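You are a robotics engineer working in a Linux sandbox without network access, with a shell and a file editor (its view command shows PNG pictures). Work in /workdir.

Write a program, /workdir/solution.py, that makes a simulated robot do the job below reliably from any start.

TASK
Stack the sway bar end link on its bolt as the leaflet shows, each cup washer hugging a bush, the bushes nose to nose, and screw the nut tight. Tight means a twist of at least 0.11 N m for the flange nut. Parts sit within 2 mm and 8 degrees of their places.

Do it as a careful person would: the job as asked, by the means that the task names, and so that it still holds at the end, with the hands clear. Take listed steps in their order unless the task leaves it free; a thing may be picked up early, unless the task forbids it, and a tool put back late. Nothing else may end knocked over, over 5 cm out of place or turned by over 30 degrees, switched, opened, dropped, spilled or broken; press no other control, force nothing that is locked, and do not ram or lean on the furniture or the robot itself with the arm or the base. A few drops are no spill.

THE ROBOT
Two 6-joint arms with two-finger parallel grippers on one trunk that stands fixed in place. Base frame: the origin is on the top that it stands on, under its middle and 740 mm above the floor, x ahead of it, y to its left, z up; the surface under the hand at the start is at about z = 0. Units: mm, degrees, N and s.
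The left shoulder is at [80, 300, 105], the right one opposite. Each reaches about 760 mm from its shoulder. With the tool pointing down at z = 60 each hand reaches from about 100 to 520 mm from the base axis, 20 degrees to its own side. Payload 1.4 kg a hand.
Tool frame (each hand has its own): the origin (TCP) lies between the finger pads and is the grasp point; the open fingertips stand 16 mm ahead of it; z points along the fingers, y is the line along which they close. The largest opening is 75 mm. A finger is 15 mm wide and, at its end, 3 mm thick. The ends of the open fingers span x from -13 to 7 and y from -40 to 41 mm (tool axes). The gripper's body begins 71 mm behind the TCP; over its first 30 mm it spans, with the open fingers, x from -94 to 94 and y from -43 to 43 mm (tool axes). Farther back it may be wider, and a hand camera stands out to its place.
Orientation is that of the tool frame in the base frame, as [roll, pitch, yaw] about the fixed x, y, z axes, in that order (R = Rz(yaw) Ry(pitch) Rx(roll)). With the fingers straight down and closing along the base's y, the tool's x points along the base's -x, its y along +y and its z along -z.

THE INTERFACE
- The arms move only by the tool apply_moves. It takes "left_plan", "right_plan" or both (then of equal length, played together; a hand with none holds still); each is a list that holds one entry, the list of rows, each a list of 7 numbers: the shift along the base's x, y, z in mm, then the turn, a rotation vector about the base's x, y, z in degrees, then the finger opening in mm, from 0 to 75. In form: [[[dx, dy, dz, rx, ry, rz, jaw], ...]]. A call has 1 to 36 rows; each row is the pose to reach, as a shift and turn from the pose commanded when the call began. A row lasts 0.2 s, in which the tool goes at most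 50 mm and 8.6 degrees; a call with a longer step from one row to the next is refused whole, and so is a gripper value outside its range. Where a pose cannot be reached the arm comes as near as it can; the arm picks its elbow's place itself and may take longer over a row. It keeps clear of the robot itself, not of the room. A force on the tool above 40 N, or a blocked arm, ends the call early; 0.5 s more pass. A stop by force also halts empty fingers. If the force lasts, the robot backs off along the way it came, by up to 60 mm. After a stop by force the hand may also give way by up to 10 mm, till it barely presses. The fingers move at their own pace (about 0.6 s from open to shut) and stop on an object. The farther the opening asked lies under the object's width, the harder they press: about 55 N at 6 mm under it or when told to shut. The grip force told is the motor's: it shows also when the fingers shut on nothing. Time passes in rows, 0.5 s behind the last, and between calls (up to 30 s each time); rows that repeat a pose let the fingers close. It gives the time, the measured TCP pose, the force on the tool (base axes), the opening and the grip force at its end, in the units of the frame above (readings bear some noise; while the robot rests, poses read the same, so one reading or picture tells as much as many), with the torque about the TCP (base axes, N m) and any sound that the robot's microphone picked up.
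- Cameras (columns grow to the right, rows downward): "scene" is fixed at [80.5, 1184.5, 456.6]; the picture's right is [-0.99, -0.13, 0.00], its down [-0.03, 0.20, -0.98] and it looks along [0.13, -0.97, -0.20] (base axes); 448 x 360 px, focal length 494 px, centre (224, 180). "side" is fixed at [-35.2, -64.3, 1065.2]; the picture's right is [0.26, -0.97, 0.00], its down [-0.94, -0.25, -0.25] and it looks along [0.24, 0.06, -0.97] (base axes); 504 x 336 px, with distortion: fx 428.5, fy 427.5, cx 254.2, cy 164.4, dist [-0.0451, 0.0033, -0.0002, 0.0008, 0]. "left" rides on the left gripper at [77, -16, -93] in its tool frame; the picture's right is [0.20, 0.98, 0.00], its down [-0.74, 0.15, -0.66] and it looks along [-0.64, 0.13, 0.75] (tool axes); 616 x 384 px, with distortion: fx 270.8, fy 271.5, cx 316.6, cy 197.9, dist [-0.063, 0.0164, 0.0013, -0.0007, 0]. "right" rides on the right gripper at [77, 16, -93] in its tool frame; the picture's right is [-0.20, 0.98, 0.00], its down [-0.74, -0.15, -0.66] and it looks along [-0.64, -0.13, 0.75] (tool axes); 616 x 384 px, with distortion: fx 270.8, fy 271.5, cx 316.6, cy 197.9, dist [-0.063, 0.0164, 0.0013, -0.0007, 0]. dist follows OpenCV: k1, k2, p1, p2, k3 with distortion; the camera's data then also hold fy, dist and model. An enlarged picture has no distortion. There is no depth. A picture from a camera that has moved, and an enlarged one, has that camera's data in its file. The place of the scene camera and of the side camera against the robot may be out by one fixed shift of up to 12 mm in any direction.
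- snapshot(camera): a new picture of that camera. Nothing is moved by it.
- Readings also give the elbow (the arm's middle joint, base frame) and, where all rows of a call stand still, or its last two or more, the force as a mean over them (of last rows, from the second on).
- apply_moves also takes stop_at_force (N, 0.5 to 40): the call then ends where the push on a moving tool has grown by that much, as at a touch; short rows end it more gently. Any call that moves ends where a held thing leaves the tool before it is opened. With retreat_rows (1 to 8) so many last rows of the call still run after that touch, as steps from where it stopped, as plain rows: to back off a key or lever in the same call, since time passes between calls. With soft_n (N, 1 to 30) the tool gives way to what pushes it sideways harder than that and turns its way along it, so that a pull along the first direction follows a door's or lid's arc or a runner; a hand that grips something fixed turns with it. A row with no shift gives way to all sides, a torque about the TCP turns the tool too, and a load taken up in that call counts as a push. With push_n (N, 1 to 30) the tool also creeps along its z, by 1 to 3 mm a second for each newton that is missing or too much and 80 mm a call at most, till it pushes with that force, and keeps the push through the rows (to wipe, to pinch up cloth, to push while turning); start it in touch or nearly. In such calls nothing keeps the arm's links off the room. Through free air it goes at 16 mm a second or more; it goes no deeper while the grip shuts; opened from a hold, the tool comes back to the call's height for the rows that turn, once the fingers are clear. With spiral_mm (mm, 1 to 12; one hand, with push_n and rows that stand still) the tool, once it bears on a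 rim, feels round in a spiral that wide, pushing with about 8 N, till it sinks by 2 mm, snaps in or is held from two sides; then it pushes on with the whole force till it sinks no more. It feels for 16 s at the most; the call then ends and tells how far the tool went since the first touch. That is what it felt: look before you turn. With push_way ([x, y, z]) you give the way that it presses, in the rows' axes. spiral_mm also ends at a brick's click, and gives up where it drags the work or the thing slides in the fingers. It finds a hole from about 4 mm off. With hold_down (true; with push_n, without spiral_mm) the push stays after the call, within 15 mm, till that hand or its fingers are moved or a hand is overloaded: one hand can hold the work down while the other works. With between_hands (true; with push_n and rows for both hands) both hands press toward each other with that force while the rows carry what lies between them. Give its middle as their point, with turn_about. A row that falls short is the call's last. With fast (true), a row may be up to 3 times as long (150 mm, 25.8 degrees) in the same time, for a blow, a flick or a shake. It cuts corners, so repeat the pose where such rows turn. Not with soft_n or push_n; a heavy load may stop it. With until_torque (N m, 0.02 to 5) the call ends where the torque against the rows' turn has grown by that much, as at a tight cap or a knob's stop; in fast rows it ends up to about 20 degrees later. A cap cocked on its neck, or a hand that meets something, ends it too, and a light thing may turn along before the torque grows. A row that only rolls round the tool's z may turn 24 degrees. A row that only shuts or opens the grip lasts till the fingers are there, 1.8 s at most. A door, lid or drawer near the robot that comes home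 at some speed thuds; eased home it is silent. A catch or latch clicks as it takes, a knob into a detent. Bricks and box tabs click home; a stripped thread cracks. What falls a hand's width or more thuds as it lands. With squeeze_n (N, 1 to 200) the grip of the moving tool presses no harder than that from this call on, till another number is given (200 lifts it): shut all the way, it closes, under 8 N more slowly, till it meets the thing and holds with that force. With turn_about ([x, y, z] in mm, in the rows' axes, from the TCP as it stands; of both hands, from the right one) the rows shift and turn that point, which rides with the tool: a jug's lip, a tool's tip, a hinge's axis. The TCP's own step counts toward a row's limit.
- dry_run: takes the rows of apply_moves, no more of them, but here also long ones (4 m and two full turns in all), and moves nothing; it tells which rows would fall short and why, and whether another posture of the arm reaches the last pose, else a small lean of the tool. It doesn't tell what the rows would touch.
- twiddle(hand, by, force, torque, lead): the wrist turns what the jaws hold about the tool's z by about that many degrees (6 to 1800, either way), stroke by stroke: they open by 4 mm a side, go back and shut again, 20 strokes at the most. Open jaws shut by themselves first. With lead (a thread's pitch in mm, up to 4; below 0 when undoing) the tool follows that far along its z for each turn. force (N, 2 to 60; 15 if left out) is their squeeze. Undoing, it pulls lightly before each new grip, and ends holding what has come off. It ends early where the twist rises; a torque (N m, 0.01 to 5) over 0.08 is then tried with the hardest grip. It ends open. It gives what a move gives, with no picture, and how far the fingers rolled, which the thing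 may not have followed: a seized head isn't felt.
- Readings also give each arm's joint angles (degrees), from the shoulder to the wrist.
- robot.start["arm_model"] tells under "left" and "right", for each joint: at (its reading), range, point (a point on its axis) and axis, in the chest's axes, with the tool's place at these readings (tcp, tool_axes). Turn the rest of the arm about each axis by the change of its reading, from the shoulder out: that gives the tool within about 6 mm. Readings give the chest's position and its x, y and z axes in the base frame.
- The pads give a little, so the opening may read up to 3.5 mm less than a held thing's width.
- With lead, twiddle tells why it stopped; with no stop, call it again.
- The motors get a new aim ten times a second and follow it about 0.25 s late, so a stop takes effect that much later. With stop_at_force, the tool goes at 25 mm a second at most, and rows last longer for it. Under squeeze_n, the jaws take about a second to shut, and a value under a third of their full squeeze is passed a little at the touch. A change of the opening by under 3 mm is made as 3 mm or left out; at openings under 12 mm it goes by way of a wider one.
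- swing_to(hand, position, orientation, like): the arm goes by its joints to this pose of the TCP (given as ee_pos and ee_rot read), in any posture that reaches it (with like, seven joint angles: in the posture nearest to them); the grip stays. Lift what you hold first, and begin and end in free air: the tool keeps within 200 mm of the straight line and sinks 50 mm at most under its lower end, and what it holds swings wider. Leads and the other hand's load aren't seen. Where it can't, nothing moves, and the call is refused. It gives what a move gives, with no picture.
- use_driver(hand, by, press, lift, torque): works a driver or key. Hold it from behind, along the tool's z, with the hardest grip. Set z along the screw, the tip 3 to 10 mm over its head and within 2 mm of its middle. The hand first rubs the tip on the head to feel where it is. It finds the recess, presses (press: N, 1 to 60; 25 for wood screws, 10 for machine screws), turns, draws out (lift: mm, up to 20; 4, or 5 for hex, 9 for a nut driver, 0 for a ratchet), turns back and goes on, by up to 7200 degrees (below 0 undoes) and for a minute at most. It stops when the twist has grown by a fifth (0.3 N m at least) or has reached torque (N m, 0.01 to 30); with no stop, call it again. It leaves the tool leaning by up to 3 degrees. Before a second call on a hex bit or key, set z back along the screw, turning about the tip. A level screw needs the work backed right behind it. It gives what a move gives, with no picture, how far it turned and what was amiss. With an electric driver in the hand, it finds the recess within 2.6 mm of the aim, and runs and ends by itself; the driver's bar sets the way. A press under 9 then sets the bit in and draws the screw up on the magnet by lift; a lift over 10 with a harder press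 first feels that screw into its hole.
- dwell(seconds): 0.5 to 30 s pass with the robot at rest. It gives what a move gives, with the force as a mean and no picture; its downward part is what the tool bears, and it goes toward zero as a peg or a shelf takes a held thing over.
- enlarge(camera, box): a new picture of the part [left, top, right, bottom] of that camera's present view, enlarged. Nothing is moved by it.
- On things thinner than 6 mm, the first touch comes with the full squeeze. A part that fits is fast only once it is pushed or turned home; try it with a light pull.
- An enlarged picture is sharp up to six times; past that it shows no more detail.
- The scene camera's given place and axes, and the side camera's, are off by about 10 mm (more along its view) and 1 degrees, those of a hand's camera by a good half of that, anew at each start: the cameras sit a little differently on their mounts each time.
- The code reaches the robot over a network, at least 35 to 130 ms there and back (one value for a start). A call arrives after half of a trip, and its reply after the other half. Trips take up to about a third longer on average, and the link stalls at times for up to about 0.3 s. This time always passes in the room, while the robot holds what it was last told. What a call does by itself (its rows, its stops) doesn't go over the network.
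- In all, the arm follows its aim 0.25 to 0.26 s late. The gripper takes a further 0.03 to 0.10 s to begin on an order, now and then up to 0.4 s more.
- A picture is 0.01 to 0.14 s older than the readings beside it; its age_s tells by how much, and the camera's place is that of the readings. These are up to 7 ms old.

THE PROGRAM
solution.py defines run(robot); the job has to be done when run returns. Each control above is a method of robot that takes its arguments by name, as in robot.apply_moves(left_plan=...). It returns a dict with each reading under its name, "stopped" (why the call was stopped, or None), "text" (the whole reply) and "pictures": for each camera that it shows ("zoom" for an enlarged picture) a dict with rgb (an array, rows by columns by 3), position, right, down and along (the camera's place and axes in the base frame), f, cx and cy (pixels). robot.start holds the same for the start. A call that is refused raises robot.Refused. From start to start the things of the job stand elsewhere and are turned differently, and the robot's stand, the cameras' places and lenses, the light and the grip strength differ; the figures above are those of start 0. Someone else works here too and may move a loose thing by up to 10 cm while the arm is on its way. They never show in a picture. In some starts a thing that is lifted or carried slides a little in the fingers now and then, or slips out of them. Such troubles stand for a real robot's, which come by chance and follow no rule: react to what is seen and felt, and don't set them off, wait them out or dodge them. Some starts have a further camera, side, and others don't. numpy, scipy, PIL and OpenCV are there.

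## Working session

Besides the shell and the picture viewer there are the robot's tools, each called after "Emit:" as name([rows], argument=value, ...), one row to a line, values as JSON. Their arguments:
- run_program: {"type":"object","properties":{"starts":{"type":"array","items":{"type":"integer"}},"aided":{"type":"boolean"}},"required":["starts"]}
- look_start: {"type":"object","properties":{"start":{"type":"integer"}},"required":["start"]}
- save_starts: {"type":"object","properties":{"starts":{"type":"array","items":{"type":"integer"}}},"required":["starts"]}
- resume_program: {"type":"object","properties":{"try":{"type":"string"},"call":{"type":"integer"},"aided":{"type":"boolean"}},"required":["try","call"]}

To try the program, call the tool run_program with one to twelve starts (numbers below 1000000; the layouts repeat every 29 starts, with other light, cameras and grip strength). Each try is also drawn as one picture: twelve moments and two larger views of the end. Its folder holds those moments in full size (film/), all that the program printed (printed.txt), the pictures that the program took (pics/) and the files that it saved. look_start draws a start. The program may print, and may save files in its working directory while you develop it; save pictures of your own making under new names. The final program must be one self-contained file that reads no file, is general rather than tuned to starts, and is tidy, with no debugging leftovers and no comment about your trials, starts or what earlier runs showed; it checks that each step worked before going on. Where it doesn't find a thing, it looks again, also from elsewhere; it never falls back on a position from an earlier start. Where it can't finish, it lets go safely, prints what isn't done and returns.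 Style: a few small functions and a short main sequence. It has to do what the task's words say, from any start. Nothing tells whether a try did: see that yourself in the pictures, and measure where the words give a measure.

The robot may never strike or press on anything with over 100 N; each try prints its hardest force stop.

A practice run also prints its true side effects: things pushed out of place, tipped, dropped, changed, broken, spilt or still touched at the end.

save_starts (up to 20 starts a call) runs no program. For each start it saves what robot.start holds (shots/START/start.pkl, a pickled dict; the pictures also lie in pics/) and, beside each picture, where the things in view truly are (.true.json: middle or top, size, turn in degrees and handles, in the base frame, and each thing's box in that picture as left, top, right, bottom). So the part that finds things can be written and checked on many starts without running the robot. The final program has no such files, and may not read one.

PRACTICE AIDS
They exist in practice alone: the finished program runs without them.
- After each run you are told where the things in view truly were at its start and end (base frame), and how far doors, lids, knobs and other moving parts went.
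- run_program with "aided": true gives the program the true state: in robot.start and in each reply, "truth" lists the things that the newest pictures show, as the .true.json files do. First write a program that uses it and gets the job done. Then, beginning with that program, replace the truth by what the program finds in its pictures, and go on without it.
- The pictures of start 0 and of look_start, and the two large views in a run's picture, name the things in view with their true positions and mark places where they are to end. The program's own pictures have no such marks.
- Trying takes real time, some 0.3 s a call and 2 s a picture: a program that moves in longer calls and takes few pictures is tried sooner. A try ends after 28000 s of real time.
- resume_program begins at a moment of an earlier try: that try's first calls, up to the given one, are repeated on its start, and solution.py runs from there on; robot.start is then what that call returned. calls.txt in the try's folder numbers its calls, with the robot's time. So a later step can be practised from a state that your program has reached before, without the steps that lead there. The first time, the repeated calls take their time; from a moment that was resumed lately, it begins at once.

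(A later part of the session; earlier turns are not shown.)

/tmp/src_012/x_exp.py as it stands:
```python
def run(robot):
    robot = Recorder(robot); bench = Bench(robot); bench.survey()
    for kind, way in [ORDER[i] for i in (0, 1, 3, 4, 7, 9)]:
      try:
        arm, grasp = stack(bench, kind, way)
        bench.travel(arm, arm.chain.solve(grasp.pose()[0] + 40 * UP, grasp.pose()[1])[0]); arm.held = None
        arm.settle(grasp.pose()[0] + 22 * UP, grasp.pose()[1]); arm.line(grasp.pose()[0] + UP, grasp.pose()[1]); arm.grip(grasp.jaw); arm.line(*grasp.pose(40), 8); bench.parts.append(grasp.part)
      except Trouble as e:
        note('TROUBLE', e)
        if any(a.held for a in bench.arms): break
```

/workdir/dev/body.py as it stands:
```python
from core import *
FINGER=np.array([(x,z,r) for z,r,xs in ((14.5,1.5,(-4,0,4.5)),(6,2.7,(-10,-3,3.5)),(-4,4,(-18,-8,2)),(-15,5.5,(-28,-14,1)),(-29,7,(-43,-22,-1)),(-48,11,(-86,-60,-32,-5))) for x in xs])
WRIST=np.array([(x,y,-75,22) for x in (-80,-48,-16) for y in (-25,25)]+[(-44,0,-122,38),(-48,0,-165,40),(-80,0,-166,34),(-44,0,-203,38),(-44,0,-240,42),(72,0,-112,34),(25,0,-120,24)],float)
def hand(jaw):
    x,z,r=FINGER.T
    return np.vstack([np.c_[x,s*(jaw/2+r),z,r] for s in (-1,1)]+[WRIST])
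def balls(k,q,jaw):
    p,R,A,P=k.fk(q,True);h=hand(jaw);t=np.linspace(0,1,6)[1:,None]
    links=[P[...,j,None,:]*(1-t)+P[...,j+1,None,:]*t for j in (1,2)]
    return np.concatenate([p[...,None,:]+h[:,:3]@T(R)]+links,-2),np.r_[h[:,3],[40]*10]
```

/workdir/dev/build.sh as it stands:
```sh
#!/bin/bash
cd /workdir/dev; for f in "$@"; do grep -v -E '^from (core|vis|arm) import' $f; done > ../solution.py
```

Emit:
run_program(starts=[3,10,6,13])

```text
start 3: the program ran to its end; ended at 616 s after 350 calls; force stops 0; side effects: link nut is still touched; picture: runs/016_start3/film.png
truly, at the start (base frame, mm): cup washer middle [200.0, 139.0, 27.0], turned -114.0 degrees; blue link bush middle [393.0, -49.0, 10.0], turned -165.0 degrees; blue link bush middle [287.0, -267.0, 22.0], turned -77.0 degrees; cup washer middle [175.0, 84.0, 24.0], turned -114.0 degrees; spacer tube middle [373.0, 5.0, 23.0], turned -18.0 degrees; cup washer middle [226.0, 61.0, 27.0], turned -114.0 degrees; yellow link bush middle [327.0, -381.0, 10.0], turned -126.0 degrees; yellow link bush middle [341.0, -254.0, 22.0], turned -77.0 degrees; cup washer middle [251.0, 116.0, 24.0], turned -114.0 degrees; flange nut middle [375.0, 349.0, 6.0], turned -11.0 degrees; bush board middle [301.0, -202.0, 11.0], turned -77.0 degrees; end link leaflet middle [571.0, -64.0, 133.0], turned -87.0 degrees; washer board middle [201.0, 72.0, 15.0], turned -114.0 degrees
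truly, at the end (base frame, mm): cup washer middle [305.0, -30.0, 47.0], turned 162.0 degrees; blue link bush middle [305.0, -30.0, 56.0], turned -159.0 degrees; blue link bush middle [305.0, -30.0, 75.0], turned 6.0 degrees; cup washer middle [305.0, -31.0, 84.0], turned -131.0 degrees; spacer tube middle [305.0, -30.0, 110.0], turned -28.0 degrees; cup washer middle [305.0, -30.0, 135.0], turned -99.0 degrees; yellow link bush middle [305.0, -30.0, 144.0], turned -128.0 degrees; yellow link bush middle [305.0, -30.0, 163.0], turned -10.0 degrees; cup washer middle [305.0, -30.0, 172.0], turned 175.0 degrees; flange nut middle [376.0, 349.0, 6.0], turned -21.0 degrees; bush board middle [300.0, -202.0, 11.0], turned -78.0 degrees; washer board middle [201.0, 72.0, 15.0], turned -114.0 degrees
the fingers did not get hold of the nut

start 10: the program ran to its end; ended at 302 s after 175 calls; force stops 0; side effects: link bush01 is still touched; picture: runs/016_start10/film.png
truly, at the start (base frame, mm): cup washer middle [284.0, 197.0, 27.0], turned -126.0 degrees; blue link bush middle [216.0, -160.0, 10.0], turned -87.0 degrees; blue link bush middle [274.0, -357.0, 22.0], turned -100.0 degrees; cup washer middle [249.0, 148.0, 24.0], turned -126.0 degrees; spacer tube middle [418.0, -7.0, 23.0], turned 13.0 degrees; cup washer middle [294.0, 115.0, 27.0], turned -126.0 degrees; yellow link bush middle [378.0, -28.0, 10.0], turned -175.0 degrees; yellow link bush middle [329.0, -367.0, 22.0], turned -100.0 degrees; cup washer middle [330.0, 164.0, 24.0], turned -126.0 degrees; flange nut middle [206.0, -94.0, 6.0], turned 172.0 degrees; bush board middle [313.0, -303.0, 11.0], turned -100.0 degrees; washer board middle [272.0, 132.0, 15.0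], turned -126.0 degrees; end link leaflet middle [585.0, 84.0, 133.0], turned -83.0 degrees
truly, at the end (base frame, mm): cup washer middle [284.0, 197.0, 27.0], turned -126.0 degrees; blue link bush middle [305.0, -30.0, 57.0], turned 26.0 degrees; blue link bush middle [306.0, -30.0, 196.0], turned -101.0 degrees; cup washer middle [249.0, 149.0, 24.0], turned -126.0 degrees; spacer tube middle [418.0, -7.0, 23.0], turned 13.0 degrees; cup washer middle [305.0, -30.0, 48.0], turned 160.0 degrees; yellow link bush middle [378.0, -28.0, 10.0], turned -175.0 degrees; yellow link bush middle [328.0, -366.0, 22.0], turned -101.0 degrees; cup washer middle [329.0, 164.0, 24.0], turned -126.0 degrees; flange nut middle [206.0, -94.0, 6.0], turned 172.0 degrees; washer board middle [271.0, 132.0, 15.0], turned -126.0 degrees; end link leaflet middle [585.0, 84.0, 133.0], turned -83.0 degrees; bush board middle [312.0, -302.0, 11.0], turned -101.0 degrees
the blue bush did not go onto the bolt

start 6: the program ran to its end; ended at 547 s after 312 calls; force stops 0; side effects: link bush11 is still touched; picture: runs/016_start6/film.png
truly, at the start (base frame, mm): cup washer middle [240.0, 268.0, 27.0], turned -89.0 degrees; blue link bush middle [359.0, -76.0, 10.0], turned -110.0 degrees; blue link bush middle [287.0, -281.0, 22.0], turned -83.0 degrees; cup washer middle [241.0, 208.0, 24.0], turned -89.0 degrees; spacer tube middle [216.0, -31.0, 23.0], turned 121.0 degrees; cup washer middle [297.0, 209.0, 27.0], turned -89.0 degrees; yellow link bush middle [340.0, 73.0, 10.0], turned -136.0 degrees; yellow link bush middle [343.0, -274.0, 22.0], turned -83.0 degrees; cup washer middle [296.0, 269.0, 24.0], turned -89.0 degrees; flange nut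 middle [383.0, 248.0, 6.0], turned 159.0 degrees; bush board middle [307.0, -218.0, 11.0], turned -83.0 degrees; washer board middle [269.0, 209.0, 15.0], turned -89.0 degrees; end link leaflet middle [565.0, 82.0, 133.0], turned -101.0 degrees
truly, at the end (base frame, mm): cup washer middle [305.0, -30.0, 135.0], turned 154.0 degrees; blue link bush middle [305.0, -30.0, 56.0], turned -97.0 degrees; blue link bush middle [305.0, -30.0, 75.0], turned -91.0 degrees; cup washer middle [305.0, -30.0, 84.0], turned -34.0 degrees; spacer tube middle [304.0, -30.0, 110.0], turned 141.0 degrees; cup washer middle [304.0, -30.0, 47.0], turned -39.0 degrees; yellow link bush middle [305.0, -30.0, 144.0], turned 179.0 degrees; yellow link bush middle [305.0, -29.0, 197.0], turned -84.0 degrees; cup washer middle [294.0, 270.0, 24.0], turned -89.0 degrees; flange nut middle [383.0, 248.0, 6.0], turned 159.0 degrees; washer board middle [267.0, 209.0, 15.0], turned -89.0 degrees; bush board middle [306.0, -218.0, 11.0], turned -83.0 degrees; end link leaflet middle [565.0, 82.0, 133.0], turned -101.0 degrees
the yellow bush did not go onto the bolt

start 13: the program ran to its end; ended at 307 s after 197 calls; force stops 0; side effects: link bush00 is still touched; picture: runs/016_start13/film.png
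truly, at the start (base frame, mm): cup washer middle [294.0, 260.0, 27.0], turned -74.0 degrees; blue link bush middle [402.0, -87.0, 10.0], turned -33.0 degrees; blue link bush middle [332.0, -362.0, 22.0], turned -79.0 degrees; cup washer middle [310.0, 202.0, 24.0], turned -74.0 degrees; spacer tube middle [212.0, 72.0, 23.0], turned -160.0 degrees; cup washer middle [364.0, 217.0, 27.0], turned -74.0 degrees; yellow link bush middle [232.0, -307.0, 10.0], turned 118.0 degrees; yellow link bush middle [387.0, -352.0, 22.0], turned -79.0 degrees; cup washer middle [348.0, 275.0, 24.0], turned -74.0 degrees; flange nut middle [225.0, -39.0, 6.0], turned 31.0 degrees; bush board middle [347.0, -298.0, 11.0], turned -79.0 degrees; washer board middle [337.0, 209.0, 15.0], turned -74.0 degrees; end link leaflet middle [571.0, 88.0, 133.0], turned -99.0 degrees
truly, at the end (base frame, mm): cup washer middle [293.0, 260.0, 27.0], turned -74.0 degrees; blue link bush middle [305.0, -28.0, 197.0], turned -18.0 degrees; blue link bush middle [332.0, -362.0, 22.0], turned -79.0 degrees; cup washer middle [310.0, 202.0, 24.0], turned -74.0 degrees; spacer tube middle [212.0, 72.0, 23.0], turned -160.0 degrees; cup washer middle [305.0, -31.0, 48.0], turned -162.0 degrees; yellow link bush middle [232.0, -307.0, 10.0], turned 118.0 degrees; yellow link bush middle [387.0, -352.0, 22.0], turned -79.0 degrees; cup washer middle [347.0, 275.0, 24.0], turned -74.0 degrees; flange nut middle [225.0, -39.0, 6.0], turned 31.0 degrees; washer board middle [337.0, 210.0, 15.0], turned -74.0 degrees; end link leaflet middle [571.0, 88.0, 133.0], turned -99.0 degrees; bush board middle [347.0, -298.0, 11.0], turned -79.0 degrees
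the blue bush did not go onto the bolt
```

```bash
cd /workdir; ls; ls src dev runs | head -120; wc -l src/*.py; cat build.sh
```

```text
build.sh
dev
pics
runs
shots
solution.py
src
start0
dev:
arm.py
body.py
build.sh
cal0.pkl
cal1.py
cal2.py
cal3.py
cal4.py
cam.py
collect.py
core.py
data.py
design.py
design2.py
dims.py
dims2.py
fit.py
fitk.py
kin.py
lag.py
lag2.py
leaf.py
lib.py
lib0.py
ls2.py
m.png
m0.png
m1.png
mont.py
s0.pkl
sfm.py
show.py
sk.py
surv.py
t.py
t7.py
t_b.py
t_bolt.py
t_bolt2.py
t_cal.py
t_cal2.py
t_cand.py
t_fing.py
t_fit.py
t_hole.py
t_hole2.py
t_hole3.py
t_hole4.py
t_hole5.py
t_leaf.py
t_map.py
t_map2.py
t_mos.py
t_plan.py
t_reach.py
t_rec.py
t_tr.py
tr0.pkl
trk.py
vis.py

runs:
006_start0
008_start0
008_start16
008_start3
008_start4
009_start0
009_start1
009_start12
009_start15
009_start17
009_start18
009_start2
009_start25
009_start26
009_start7
009_start8
009_start9
010_start0
010_start1
010_start12
010_start14
010_start15
010_start2
010_start20
010_start22
010_start25
010_start28
010_start7
010_start9
011_start10
011_start3
012_start1
012_start10
012_start2
012_start22
012_start3
012_start7
013_start10
013_start3
013_start7
014_start7
015_start7
016_start10
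016_start13
016_start3
016_start6

src:
a_arm.py
b_view.py
c_fit.py
d_calib.py
dbg_head.py
e_room.py
f_bench.py
g_job.py
x_exp.py
  291 src/a_arm.py
   38 src/b_view.py
  220 src/c_fit.py
   80 src/d_calib.py
   47 src/dbg_head.py
   88 src/e_room.py
  199 src/f_bench.py
  254 src/g_job.py
   14 src/x_exp.py
 1231 total
cd /workdir; cat src/[a-w]_*.py > /tmp/body.py; cat /tmp/body.py src/dbg_head.py ${1:-src/x_exp.py} > solution.py; python -m pyflakes solution.py 2>/dev/null; python -c "import ast;ast.parse(open('solution.py').read())"
```

```bash
cd /workdir; cat src/a_arm.py src/b_view.py
```

```text
"""Stack the sway bar end link on its bolt and screw the flange nut tight.

Lengths are in mm and angles in degrees, in the robot's base frame.
"""
import copy

import cv2
import numpy as np
from scipy import linalg, ndimage
from scipy.spatial import distance
from scipy.spatial.transform import Rotation

norm = np.linalg.norm
UP = np.array([0, 0, 1.])
OPEN = 75.


class Trouble(Exception):
    """A step did not work."""


# ---------------------------------------------------------------- geometry

def unit(v):
    v = np.asarray(v, float)
    return v / np.maximum(norm(v, axis=-1, keepdims=True), 1e-9)


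def turn(v):
    """Rotation matrices of rotation vectors."""
    v = np.asarray(v, float)
    return Rotation.from_rotvec(v.reshape(-1, 3), degrees=True).as_matrix().reshape(v.shape + (3,))


def turn_of(R):
    """Rotation vectors of rotation matrices."""
    return Rotation.from_matrix(R.reshape(-1, 3, 3)).as_rotvec(degrees=True).reshape(R.shape[:-1])


def apply(R, v):
    return (R @ np.asarray(v, float)[..., None])[..., 0]


def inverse(R):
    return np.swapaxes(R, -1, -2)


def swing(a, b):
    """The shortest rotation that takes the direction a to the direction b."""
    axis = np.cross(a, b)
    if norm(axis) < 1e-6:
        axis = np.cross(a, np.eye(3)[np.argmin(np.abs(a))])
    return turn(unit(axis) * angle(a, b))


def angle(a, b):
    return np.degrees(np.arccos(np.clip((unit(a) * unit(b)).sum(-1), -1, 1)))


# ---------------------------------------------------------------- the arms

JOINTS = [0, 1, 3, 4, 5, 6]
HOME = np.array([5, -25, 95, 80, 90, 0.])
FRICTION = np.array([.3, .45, .6, .65, .5, .4])
SHAKE = np.array([1, -1.4, 1, .9, 1.2, 1.2])
BACKLASH = np.array([.18, .04, 0, 0, .06, 0])

# How an arm differs from its model: joint zeros, sag, the camera's shift and turn, the foot's shift and turn.
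USUAL_ERROR = np.array([0, .2, .3, 0, 0, 0, 0, -.4, -.1, -.3, -1.2, 0] + [0] * 10 + [-.6, 0])
ERROR_SPREAD = np.array([.6, .6, .8, 2, 2, 3, .01, .3, .5, .3, .6, .4] + [6] * 3 + [.4] * 3 + [10, 4, 4, .25, .45, .1])

# The hand as balls: a finger's as (x, z, radius), the others as (x, y, z, radius), in the tool's axes.
FINGER = np.array([(x, z, radius) for z, radius, across in (
    (14.5, 1.5, (-4, 0, 4.5)), (6, 2.7, (-10, -3, 3.5)), (-4, 4, (-18, -8, 2)), (-15, 5.5, (-28, -14, 1)),
    (-29, 7, (-43, -22, -1)), (-48, 11, (-86, -60, -32, -5))) for x in across])
WRIST = np.array([(x, y, -75, 26) for x in (-80, -48, -16) for y in (-25, 25)] + [
    (-44, 0, -122, 42), (-48, 0, -165, 44), (-80, 0, -166, 38), (-44, 0, -203, 42), (-44, 0, -240, 46),
    (72, 0, -112, 38), (25, 0, -120, 28)], float)


class Chain:
    """An arm's kinematics, for any number of postures at once."""

    def __init__(self, start, side):
        model = start['arm_model'][side]
        self.zero = np.array(model['at'])[JOINTS]
        self.limits = np.array(model['range'])[JOINTS].T + np.outer([1, -1], [3, 3, 3, 2, 8, 4])
        self.points = np.array(model['point'])[JOINTS] + start['chest position']
        self.axes = unit(np.array(model['axis'])[JOINTS])
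        self.tcp = np.array(model['tcp']) + start['chest position']
        self.tool = turn(turn_of(np.array(model['tool_axes']).T))

    def corrected(self, error):
        new, foot, tilt = copy.copy(self), self.points[0], turn(error[21:24])
        new.zero = self.zero - error[:6]
        new.points, new.tcp = [(p - foot) @ tilt.T + foot + error[18:21] for p in (self.points, self.tcp)]
        new.axes, new.tool = self.axes @ tilt.T, tilt @ self.tool
        return new

    def links(self, q):
        """The tool's place and turn, and each joint's axis and point."""
        turns = turn((q - self.zero)[..., None] * self.axes)
        R, shift, axes, points = np.eye(3), np.zeros(3), [], []
        for j, point in enumerate(self.points):
            shift = apply(R, point - turns[..., j, :, :] @ point) + shift
            R = R @ turns[..., j, :, :]
            axes.append(R @ self.axes[j])
            points.append(R @ point + shift)
        return R @ self.tcp + shift, R @ self.tool, np.stack(axes, -2), np.stack(points, -2)

    def pose(self, q):
        return self.links(q)[:2]

    def loads(self, q):
        """The weight that each joint bears, about 1 at its most."""
        p, R, axes, points = self.links(q)
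        lever = (p + R @ [-30, 0, -120])[..., None, :] - points
        lever[..., :3, :] += points[..., 2:4, :].mean(-2, keepdims=True) - points[..., :3, :]
        lever[..., 1, :] += .7 * (points[..., 2, :] - points[..., 1, :])
        return np.cross(axes, lever)[..., 2] / [300, 600, 400, 100, 100, 100]

    def solve(self, p, R, q=None):
        """The postures for tool poses, and whether each is within the arm's reach."""
        if q is None:
            wrist = p + R @ [-44, 0, -166] - self.points[0]
            q = np.zeros(p.shape[:-1] + (6,)) + [0, 20, 80, 45, 90, 0]
            q[..., 0] = np.degrees(np.arctan2(wrist[..., 1], wrist[..., 0])) * self.axes[0, 2]
        q = np.zeros(p.shape[:-1] + (6,)) + q
        for _ in range(25):
            at, turned, axes, points = self.links(q)
            miss = np.concatenate([p - at, 3 * turn_of(R @ inverse(turned))], -1)
            if np.abs(miss).max() < .01:
                break
            J = np.concatenate([np.radians(np.cross(axes, at[..., None, :] - points)), 3 * axes], -1)
            step = np.linalg.solve(J @ inverse(J) + .01 * np.eye(6), J @ miss[..., None])[..., 0]
            q = q + step / np.maximum(1, np.abs(step).max(-1, keepdims=True) / 35)
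        q = (q + 180) % 360 - 180
        return q, (norm(miss, axis=-1) < .2) & (self.slack(q) > 0)

    def slack(self, q):
        return np.minimum(q - self.limits[0], self.limits[1] - q).min(-1)


class Arm:
    """Moves one arm and takes its pictures. Postures and poses are the true ones, not the motors'."""

    def __init__(self, robot, side):
        self.robot, self.side, self.jaw = robot, side, OPEN
        self.model, self.lens = Chain(robot.start, side), robot.start['pictures'][side]
        self.motors, self.lash, self.lead, self.tint, self.held = self.model.zero, np.zeros(6), np.zeros(6), 0, None
        self.read(robot.start)
        self.aim = p, R = self.model.pose(self.motors)
        view = View(self.lens)
        self.mount = (view.eye - p) @ R, R.T @ view.R
        self.correct(USUAL_ERROR)
        self.goal = self.q

    def correct(self, error):
        self.error, self.chain = error, self.model.corrected(error)
        self.camera = self.mount[0] + error[12:15], turn(error[15:18]) @ self.mount[1]

    def sag(self, q):
        return self.error[6:12] * self.model.loads(q)

    def friction(self, q):
        """By how much each joint trails its command; the shoulder's grows with its load."""
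        return FRICTION * np.r_[1, .55 + abs(self.model.loads(q)[1]), 1, 1, 1, 1]

    @property
    def q(self):
        return self.motors + self.lash + self.sag(self.motors)

    @property
    def pose(self):
        return self.chain.pose(self.q)

    def eye(self, q):
        p, R = self.chain.pose(q)
        return p + R @ self.camera[0], R @ self.camera[1]

    def balls(self, q, jaw=None):
        """Centres and radii of balls that cover the arm: fingers, wrist and, last, five each on its two long links."""
        p, R, _, points = self.chain.links(q)
        (x, z, radius), half = FINGER.T, (self.jaw if jaw is None else jaw) / 2
        hand = np.vstack([np.c_[x, side * (half + radius), z, radius] for side in (-1, 1)] + [WRIST])
        share = np.linspace(.2, 1, 5)[:, None]
        links = [points[..., j, None, :] * (1 - share) + points[..., j + 1, None, :] * share for j in (2, 1)]
        return np.concatenate([p[..., None, :] + hand[:, :3] @ inverse(R)] + links, -2), np.r_[hand[:, 3], [42] * 10]

    def read(self, reply):
        self.reply, self.width = reply, reply[self.side + '_gripper_width']
        R = Rotation.from_euler('xyz', reply[self.side + '_ee_rot'], degrees=True).as_matrix()
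        near = np.array(reply[self.side + '_joint angles'])[JOINTS]
        motors = self.model.solve(np.array(reply[self.side + '_ee_pos']), R, near)[0]
        self.motors, self.lash = motors, np.clip(self.lash + self.motors - motors, -BACKLASH, BACKLASH)

    def plan(self, path):
        """The rows for a path of postures, and the pose that they leave commanded."""
        p, R = self.model.pose(path - self.sag(path - self.sag(path)))
        rows = np.c_[p - self.aim[0], turn_of(R @ self.aim[1].T), np.full(len(p), self.jaw)]
        return {self.side + '_plan': [rows.tolist()]}, (p[-1], R[-1])

    def reaches(self, path):
        return 'every row is in reach' in self.robot.dry_run(**self.plan(path)[0])['text']

    def play(self, path, jaw=None, leads=0, **options):
        """Go through the postures, one a row, commanding them led by so much. False if the arm was stopped."""
        self.jaw = self.jaw if jaw is None else float(np.clip(jaw, 0, OPEN))
        path, leads = np.broadcast_arrays(path, leads)
        for piece in np.array_split(np.arange(len(path)), (len(path) + 35) // 36):
            rows, self.aim = self.plan(path[piece] + leads[piece])
            self.read(self.robot.apply_moves(**rows, **options))
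            self.goal, self.lead = path[piece[-1]], leads[piece[-1]]
            stopped = self.reply['stopped'] or 'approached as far' in self.reply['text']
            if stopped:
                note('stopped', self.side, self.reply['stopped'], self.q, self.goal)  # D
                self.aim, self.goal, self.lead = self.model.pose(self.motors), self.q, np.zeros(6)
            if self.held and self.width < 10:
                kind, self.held = self.held.kind, None
                raise Trouble(f'the {kind} slipped in the fingers')
            if stopped:
                return False
        return True

    def glide(self, q, jaw=None):
        """Straight in the joints to a posture, easing in and out."""
        share = np.linspace(0, 1, 100)
        p, R = self.chain.pose(self.goal + (q - self.goal) * share[:, None])
        rows = np.maximum(norm(np.diff(p, axis=0), axis=1) / 36, norm(turn_of(R[1:] @ inverse(R[:-1])), axis=1) / 7.5)
        rows = np.r_[0, np.cumsum(rows + 1e-9)]
        steps = np.r_[.5, np.ones(int(rows[-1])), .6, .3, 0, 0, 0]
        share = np.interp(np.cumsum(steps) / steps.sum() * rows[-1], rows, share)
        return self.play(self.goal + (q - self.goal) * share[:, None], jaw)

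    def follow(self, p, R, **options):
        """Through close-set tool poses, leading each joint by its friction."""
        path = [self.goal]
        for pose in zip(p, R):
            path.append(self.chain.solve(*pose, path[-1])[0])
        path = np.array(path + path[-1:])
        leads, friction = [self.lead], self.friction(self.goal)
        for step in np.diff(path, axis=0):
            leads.append(np.clip(leads[-1] + 3 * step, -friction, friction))
        return self.play(path[1:], leads=leads[1:], **options)

    def line(self, p, R, step=2.5, **options):
        p0, R0 = self.chain.pose(self.goal)
        spin = turn_of(R @ R0.T)
        share = np.linspace(0, 1, int(max(norm(p - p0) / step, norm(spin) / 5)) + 2)[1:, None]
        return self.follow(p0 + share * (p - p0), turn(share * spin) @ R0, **options)

    def make_up(self):
        """Lead the joints further where the tool has stayed behind."""
        for _ in range(3):
            if norm(self.pose[0] - self.chain.pose(self.goal)[0]) > 1.6:
                self.play([self.goal], leads=self.lead + np.clip(self.goal - self.q, -.5, .5))

    def settle(self, p, R):
        """To a near tool pose, shaking the joints ever less so that friction leaves them just there."""
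        q = self.chain.solve(p, R, self.goal)[0]
        shake = SHAKE * self.friction(q) * (np.linspace(2.5, .5, 16) * (-1) ** (np.arange(16) // 2))[:, None]
        if self.play(np.vstack([q + shake, [q] * 2])):
            (p, R), (at, turned), self.lash = self.aim, self.model.pose(self.motors), np.zeros(6)
            self.aim = p + .35 * (at - p), turn(.35 * turn_of(turned @ R.T)) @ R

    def grip(self, jaw, **options):
        return self.play([self.goal] * 2, jaw, self.lead, **options)

    def picture(self, point=None, span=100):
        """The hand camera's whole view, or an enlarged one about span wide around the point."""
        if point is None:
            picture = self.robot.snapshot(camera=self.side)['pictures'][self.side]
        else:
            eye, R = self.eye(self.q)
            x, lens = (point - eye) @ R, self.lens
            K = np.array([[lens['f'], 0, lens['cx']], [0, lens['fy'], lens['cy']], [0, 0, 1.]])
            middle = cv2.projectPoints(x[None], np.zeros(3), np.zeros(3), K, np.array(lens['dist']))[0].ravel()
            size = np.array(lens['rgb'].shape[1::-1])
            half = size / 2 * np.clip(span * lens['f'] / x[2] / size[0], 1 / 6, .8)
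            middle = np.clip(middle, half, size - half)
            box = np.round(np.r_[middle - half, middle + half]).astype(int).tolist()
            picture = self.robot.enlarge(camera=self.side, box=box)['pictures']['zoom']
        view = View(picture)
        R = view.R @ self.mount[1].T
        self.motors = self.model.solve(view.eye - R @ self.mount[0], R, self.motors)[0]
        view.arm, view.motors = self, self.motors + self.lash
        view.eye, view.R = self.eye(self.q)
        view.colours -= self.tint
        return view


# ---------------------------------------------------------------- pictures

class View:
    """A picture without distortion, and where it was taken from."""

    def __init__(self, picture):
        self.K = np.array([[picture['f'], 0, picture['cx'] - .5],
                           [0, picture.get('fy', picture['f']), picture['cy'] - .5], [0, 0, 1]])
        self.rgb = np.ascontiguousarray(picture['rgb'])
        if 'dist' in picture:
            self.rgb = cv2.undistort(self.rgb, self.K, np.array(picture['dist'], float))
        self.size = np.array(self.rgb.shape[1::-1])
        self.eye = np.array(picture['position'], float)
        self.R = turn(turn_of(np.array([picture['right'], picture['down'], picture['along']]).T))
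        r, g, b = np.log(cv2.GaussianBlur(self.rgb.astype(np.float32), (0, 0), 1) + 20).transpose(2, 0, 1)
        self.colours = np.dstack([(r + g + b) / 3, 1.5 * (r - g), .7 * ((r + g) / 2 - b)])

    def project(self, points):
        x = (points - self.eye) @ self.R @ self.K.T
        return x[..., :2] / np.maximum(x[..., 2:], 1)

    def ray(self, pixels):
        return unit(np.concatenate([pixels, np.ones_like(pixels[..., :1])], -1) @ np.linalg.inv(self.K).T @ self.R.T)

    def scale(self, point):
        """Pixels a millimetre."""
        return self.K[0, 0] / max((point - self.eye) @ self.R[:, 2], 50)

    def inside(self, pixels):
        return ((pixels > 4) & (pixels < self.size - 5)).all(-1)


def sample(image, pixels):
    grid = pixels.astype(np.float32).reshape(len(pixels), -1, 2)
    values = cv2.remap(image, grid, None, cv2.INTER_LINEAR, borderMode=cv2.BORDER_REPLICATE)
    return values.reshape(pixels.shape[:-1] + image.shape[2:])
```

```bash
cd /workdir; cat src/g_job.py src/dbg_head.py src/x_exp.py
```

```text
# ---------------------------------------------------------------- choosing a grasp

# The leaflet's order from the bolt's head up: each part's kind, and whether its cup or nose points up (1) or down (-1).
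ORDER = [('washer', 1), ('blue bush', 1), ('blue bush', -1), ('washer', -1), ('tube', 1),
         ('washer', 1), ('yellow bush', 1), ('yellow bush', -1), ('washer', -1), ('nut', 1)]
# For each shape: its width, the height on it that is held, and how far along the tool's z that may lie.
HOLDS = {WASHER: (33.3, 2.7, (10, 12.5)), BUSH: (28, 1, (9, 12)), TUBE: (16, 10, (7, 12.5)), NUT: (17, 3.2, (12, 13.5))}
LEANS = np.arange(15, 111, 5.)
DOWN = np.diag([-1., 1, -1])
HOVER, CARRY = 8., 62.


def leaning(yaw, lean):
    """The tool's turns for fingers that point down but for a lean toward the yaw."""
    yaw, lean = np.broadcast_arrays(yaw, lean)
    return turn(yaw[..., None] * UP) @ turn(lean[..., None] * [0, -1, 0]) @ DOWN


def ease(arm, q, reached):
    """A cost for postures, which grows near the joints' stops, at long reach and with a folded elbow."""
    cost = np.maximum(0, 12 - arm.chain.slack(q)) / 12 + np.maximum(0, q[..., 1] - 15) / 25
    return np.where(reached, cost + np.maximum(0, q[..., 2] - 130) / 10, np.inf)


def at_bolt(bench, arm, shape):
    """For each lean of the hand on an upright part: a cost, and the best yaw to bring it down the bolt with."""
    toward = bench.tip - arm.chain.points[0]
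    aside = np.arange(-75, 76, 15.)[:, None] if shape is not NUT else np.array([[60.]])
    yaws = np.degrees(np.arctan2(toward[1], toward[0])) + aside
    R = leaning(yaws, LEANS)
    cost = np.abs(aside) / 60 + np.abs(LEANS - 30) / 20
    rise = shape.half + HOLDS[shape][1]
    for height in (rise + 30, rise, rise - (CARRY if shape is not NUT else 13)):
        q, reached = arm.chain.solve(bench.tip + height * UP - R @ [0, 0, 10], R)
        gaps = bench.gap(arm, q, 45, skip=[bench.bolt] + bench.stack)
        cost = cost + ease(arm, q, reached & (gaps > 8)) / 3
    return cost.min(0), yaws[cost.argmin(0), 0]


class Grasp:
    """A way to hold a part whose axis, times way, is to point up: the tool's pose in the part's axes."""

    def __init__(self, arm, part, way, p, R, jaw, yaw):
        self.arm, self.part, self.way, self.p, self.R, self.jaw, self.yaw = arm, part, way, p, R, jaw, yaw

    def pose(self, back=0):
        R = self.part.R @ self.R
        return self.part.centre + self.part.R @ self.p - back * R[:, 2], R

    def over(self, point):
        """The posture that holds the part upright with its lower end at the point."""
        R = np.diag([1, self.way, self.way])
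        y = R @ self.R[:, 1]
        R = turn((self.yaw + 90 - np.degrees(np.arctan2(y[1], y[0]))) * UP) @ R
        return self.arm.chain.solve(point + self.part.shape.half * UP + R @ self.p, R @ self.R)[0]


def grasps(bench, arm, part, way, lean_costs, yaws):
    """The ways in which the arm can pick the part up, with their costs."""
    width, height, depths = HOLDS[part.shape]
    spins = np.arange(0, 360, 60. if part.shape is NUT else 10) + 30
    k, spin, depth = [grid.ravel() for grid in np.meshgrid(np.flatnonzero(np.isfinite(lean_costs)), spins, depths)]
    R = np.diag([1, way, way]) @ leaning(spin, LEANS[k])
    downward = (part.R @ R)[:, 2, 2] < -.5
    k, R, depth = k[downward], R[downward], depth[downward]
    if not len(k):
        return
    p = height * UP * (way if part.shape is TUBE else 1) + R[..., 0] / 2 - R[..., 2] * depth[:, None]
    at, turned = part.centre + p @ part.R.T, part.R @ R
    qs, reached = arm.chain.solve(np.array([at, at - 15 * turned[..., 2], at - 40 * turned[..., 2], at + 40 * UP]), turned)
    cost = lean_costs[k] + ease(arm, qs, reached).mean(0) + .3 * (depth > depths[0])
    good = np.flatnonzero(np.isfinite(cost))
    floors = [TABLE] + bench.slabs
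    for jaw, tight in ((width + 14, 0), (width + 7, .7)):
        gaps = bench.gap(arm, qs[:, good], jaw, skip=[part] + floors).min(0)
        balls, radii = arm.balls(qs[0, good], jaw)
        sunk = min(0, part.centre[2] - part.shape.depth(part.R) - bench.floor(part.centre))
        lows = np.min([floor.gap(balls - sunk * UP) - radii for floor in floors], (0, 2))
        for i, gap, low in zip(good, gaps, lows):
            if gap > -2 and low > -1:
                yield (cost[i] + tight + max(0, 10 - gap) ** 2 / 40 + max(0, 3 - low) / 3,
                       Grasp(arm, part, way, p[i], R[i], jaw, yaws[k[i]]))


def choose_grasp(bench, kind, way):
    """The best grasp on a part of this kind that also lets the hand bring it down the bolt."""
    found, refused, shape = [], [], KINDS[kind]
    for arm in bench.arms:
        costs, yaws = at_bolt(bench, arm, shape)
        found += [(cost - part.share, grasp) for part in bench.parts if part.kind == kind
                  for its_way in ((1, -1) if shape is TUBE else (way,))
                  for cost, grasp in grasps(bench, arm, part, its_way, costs, yaws)]
    for cost, grasp in sorted(found, key=first):
        arm = grasp.arm
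        q = arm.chain.solve(*grasp.pose())[0]
        if len(refused) < 12 and all(np.abs(q - bad).max() > 8 for bad in refused):
            before = arm.chain.solve(*grasp.pose(40), q)[0]
            stand_by(bench, arm, np.linspace(q, grasp.over(bench.tip), 4).tolist() + [before])
            if arm.reaches(np.vstack([np.linspace(arm.goal, HOME, 8), np.linspace(HOME, before, 12), [q]])):
                note('plan', kind, way, arm.side, cost, grasp.part.centre, q, grasp.jaw, grasp.yaw, angle(-grasp.R[:, 2] * grasp.way, UP))  # D
                return grasp
            refused.append(q)
    raise Trouble(f'no way to take the {kind}')


def stand_by(bench, arm, postures, working=None):
    """Bring the other arm out of the way of these postures; from there it is to see the work from the side."""
    helper = arm.other
    along = unit((bench.tip - (arm.chain.points[0] if working is None else arm.eye(working)[0]))[:2])

    def cost(q, thorough):
        across = np.abs(unit((bench.tip - helper.eye(q)[0])[:, :2]) @ along)
        cost = bench.sight(helper, q, bench.tip, (5, 20), thorough) + 6 * np.maximum(0, across - .4)
        return cost / 5 if working is None else cost

    q, value = bench.choose(helper, cost, np.array(postures))
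    note('stand by', q, value)  # D
    if np.abs(q - helper.goal).max() > 0:
        bench.travel(helper, q)


# ---------------------------------------------------------------- stacking

def hidden_by(arm):
    """Close-set balls that fill the arm's fingers."""
    (p, R), rows = arm.pose, []
    for z in np.arange(14.5, -40, -2.5):
        radius, low, high = [np.interp(-z, [-14.5, -6, 4, 15, 29, 48], values) for values in (
            (1.5, 2.7, 4, 5.5, 7, 11), (-4, -10, -18, -28, -43, -86), (4.5, 3.5, 2, 1, -1, -5))]
        rows += [(x, side * (arm.width / 2 + radius), z, radius + 1.2) for x in np.linspace(low, high, 6) for side in (-1, 1)]
    rows = np.array(rows)
    return p + rows[:, :3] @ R.T, rows[:, 3]


def spot(view, part, span, hidden, stiff=(0, .03)):
    """The part as the view shows it, up to span from where it was expected."""
    _, centre, R = slide(view, part.shape, part.centre, part.R, span)
    _, share, centre, R = refine(view, part.shape, centre, R, stiff=stiff, hidden=hidden)
    return Part(part.kind, centre, R, share)


def pick(bench, grasp):
    """Look at the part from close by, grip it and lift it."""
    arm, part = grasp.arm, grasp.part
    arm.grip(grasp.jaw)
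    bench.travel(arm, arm.chain.solve(*grasp.pose(40))[0])
    view = arm.picture(part.centre, 110)
    seen = spot(view, part, 10, hidden_by(arm))
    keep('before', view, seen, was=part.centre)  # D
    if seen.share < .42:
        raise Trouble(f'the {part.kind} is not where it was')
    part.centre, part.R = seen.centre, seen.R if part.shape is NUT else swing(part.R[:, 2], seen.R[:, 2]) @ part.R
    arm.settle(*grasp.pose(22))
    arm.line(*grasp.pose())
    note('at', arm.pose[0] - grasp.pose()[0], arm.reply[arm.side + '_ft_force'])  # D
    arm.make_up()
    note('made up', arm.pose[0] - grasp.pose()[0], arm.reply[arm.side + '_ft_force'])  # D
    arm.grip(0)
    note('gripped', arm.width, arm.reply[arm.side + '_grasp_force'], arm.pose[0] - grasp.pose()[0], arm.reply[arm.side + '_ft_force'])  # D
    if not -3.5 < arm.width - HOLDS[part.shape][0] < 1.5:
        raise Trouble(f'the fingers did not get hold of the {part.kind}')
    p, R = arm.pose
    arm.held = Part(part.kind, (part.centre - p) @ R * [1, 0, 1], R.T @ part.R)
    bench.parts.remove(part)
    p, R = grasp.pose()
    arm.line(p + 40 * UP, R, 8)
    if part.shape is WASHER and part.centre[2] > 19:
        bench.pegs.append(post(part.centre, 8, 30))


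def in_hand(arm, view):
    """See how the fingers hold the part. Returns it in the base frame."""
    (p, R), held = arm.pose, arm.held
    for pivot in (0, 15, -15, 30, -30):
        part = spot(view, Part(held.kind, p + R @ held.centre, R @ turn([0, pivot, 0]) @ held.R), 6, hidden_by(arm))
        keep('held', view, part, tool=arm.pose, width=arm.width)  # D
        if part.share > .5:
            arm.held = Part(held.kind, (part.centre - p) @ R, R.T @ part.R)
            return part
    raise Trouble(f'the {held.kind} does not sit well in the fingers')


def uprighted(arm, part, way, shift):
    """The tool's pose that turns the held part upright about its lower end, and shifts it."""
    (p, R), tilt = arm.pose, swing(part.R[:, 2] * way, UP)
    return part.end(way) + shift + tilt @ (p - part.end(way)), tilt @ R


def align(bench, arm, way):
    """Hold the part upright just over the bolt, as both cameras see it. Returns the tool's pose there."""
    p, R = arm.pose
    part = in_hand(arm, arm.picture(p + R @ arm.held.centre, 100))
    p, R = uprighted(arm, part, way, bench.tip + HOVER * UP - part.end(way))
    arm.line(p, R, 6)
    for _ in range(4):
        arm.settle(p, R)
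        middle, span = bench.tip + (part.shape.half + 1) * UP, 95 + 2 * part.shape.half
        views = [camera.picture(middle, span) for camera in (arm, arm.other)]
        part = in_hand(arm, views[0])
        beside = spot(views[1], part, 5, hidden_by(arm), (20, 20))
        keep('beside', views[1], beside, tip=bench.tip)  # D
        across = unit(np.cross([bench.tip - view.eye for view in views], UP))
        tips = np.array([bolt_tip(view, bench.tip) for view in views])
        off = np.linalg.solve(across[:, :2], ((tips - [part.end(way), beside.end(way)]) * across).sum(1))
        note('align', off, angle(part.R[:, 2] * way, UP), (tips - bench.tip).ravel(), beside.end(way) - tips[1], part.end(way) - bench.tip, arm.pose[0] - p)  # D
        bench.tip[:2] += np.linalg.solve(across[:, :2], ((tips - bench.tip) * across).sum(1)) / 2
        p, R = uprighted(arm, part, way, np.r_[off, bench.tip[2] + HOVER - part.end(way)[2]])
        if norm(off) < 3 and angle(part.R[:, 2] * way, UP) < 2:
            for _ in range(5):
                if norm((arm.pose[0] - p)[:2]) > 1:
                    arm.settle(p, R)
            note('aligned', arm.pose[0] - p)  # D
            return p, R
    raise Trouble(f'the {part.kind} could not be lined up with the bolt')


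def put_on(bench, grasp):
    """Bring the held part down the bolt, let go and draw back."""
    arm, shape = grasp.arm, grasp.part.shape
    p, R = align(bench, arm, grasp.way)
    arm.line(p - (HOVER + 9) * UP, R, 1.5)
    note('entered', arm.pose[0] - arm.chain.pose(arm.goal)[0], arm.reply[arm.side + '_ft_force'])  # D
    if arm.pose[0][2] > p[2] - HOVER - 4:
        raise Trouble(f'the {grasp.part.kind} did not go onto the bolt')
    p = p - (HOVER + min(CARRY, bench.tip[2] - bench.top - 5)) * UP
    arm.line(p, R, 3)
    note('carried', arm.pose[0] - p, arm.reply[arm.side + '_ft_force'], arm.reply[arm.side + '_torque'])  # D
    arm.held = None
    arm.grip(HOLDS[shape][0] + 16)
    note('released', arm.reply.get('sound'), [l for l in arm.reply['text'].split('\n') if not l.startswith(('left_', 'right_', 'chest'))])  # D
    arm.line(p - 60 * R[:, 2] + 15 * UP, R, 8)


def check_seat(bench, kind, way):
    """See that the part lies on top of the stack, and count it in."""
    shape = KINDS[kind]
    low, high = np.sort(shape.seats * way)
    part = Part(kind, np.r_[bench.tip[:2], bench.top - low], np.diag([1., way, way]))
    view = bench.look(part.centre, (15, 35), 110)
    seen = spot(view, part, 8, None, (5, .1))
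    keep('seat', view, seen)  # D
    note('seat', seen.centre - part.centre)  # D
    bench.stack.append(part)
    bench.top = part.centre[2] + high


def bring(bench, kind, way):
    """Fetch a part of this kind and hold it above the bolt, the other hand looking on."""
    grasp = choose_grasp(bench, kind, way)
    pick(bench, grasp)
    over = grasp.over(bench.tip + 28 * UP)
    bench.travel(grasp.arm, over)
    stand_by(bench, grasp.arm, [over, grasp.over(bench.tip - min(CARRY, bench.tip[2] - bench.top) * UP)], grasp.over(bench.tip))
    return grasp
import pickle as _pk, time as _tm
np.set_printoptions(precision=2, suppress=True, linewidth=220)
_OUT = [None]
_CALLS = []
def note(*a):
    if _OUT[0] is None: _OUT[0] = open('log.txt', 'w')
    print(f'[{len(_CALLS)} {_tm.process_time():.0f}]', *[round(float(x), 2) if isinstance(x, (float, np.floating)) else x for x in a], file=_OUT[0], flush=True)
class Recorder:
    def __init__(s, robot):
        s.robot, s.start, s.Refused = robot, robot.start, robot.Refused
        _pk.dump(robot.start, open('start.pkl', 'wb')); s.f = open('calls.pkl', 'wb')
    def __getattr__(s, name):
        def call(**kw):
            r = getattr(s.robot, name)(**kw)
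            slim = dict(r, pictures={k: {a: b for a, b in p.items() if a != 'rgb'} for k, p in r.get('pictures', {}).items()})
            _CALLS.append(name); _pk.dump((name, kw, slim), s.f); s.f.flush()
            return r
        return call


_KEPT = [None]
def keep(tag, view, part, **more):
    if _KEPT[0] is None: _KEPT[0] = open('kept.pkl', 'wb')
    if part is not None: note(tag, part.kind, part.centre, part.R[:, 2], part.share)
    elif tag != 'bolt': note(tag, None)
    _pk.dump(dict(more, tag=tag, call=len(_CALLS), side=view.arm.side, png=cv2.imencode('.png', view.rgb)[1], K=view.K, eye=view.eye, R=view.R, tint=view.arm.tint, part=part and (part.kind, part.centre, part.R, part.share)), _KEPT[0]); _KEPT[0].flush()


def checkpoint(bench, name, *more):
    robots = [a.robot for a in bench.arms]
    for a in bench.arms: a.robot = None; a.reply = dict(a.reply, pictures={})
    _pk.dump(_freeze((bench, more)), open(f'state_{name}.pkl', 'wb')); note('checkpoint', name, len(_CALLS))
    for a, r in zip(bench.arms, robots): a.robot = r
def _named():
    return {k: v for k, v in globals().items() if isinstance(v, (type, Shape, Block)) and k[0] != '_'}
def _freeze(x):
    import io
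    f = io.BytesIO(); p = _pk.Pickler(f); ids = {id(v): k for k, v in _named().items()}
    p.persistent_id = lambda o: ids.get(id(o)); p.dump(x); return f.getvalue()
def restore(robot, path):
    import io
    u = _pk.Unpickler(io.BytesIO(_pk.load(open(path, 'rb')))); u.persistent_load = _named().get
    bench, more = u.load()
    for a in bench.arms: a.robot = robot
    return (bench,) + more


def run(robot):
    robot = Recorder(robot); bench = Bench(robot); bench.survey()
    try:
        for i, (kind, way) in enumerate(ORDER[:-1]):
            checkpoint(bench, i)
            grasp = bring(bench, kind, way)
            put_on(bench, grasp)
            check_seat(bench, kind, grasp.way)
        checkpoint(bench, 9)
        grasp = bring(bench, 'nut', 1)
        p, R = align(bench, grasp.arm, 1)
        checkpoint(bench, 10, grasp, p, R)
    except Trouble as e:
        note('TROUBLE', e); print(e)
```

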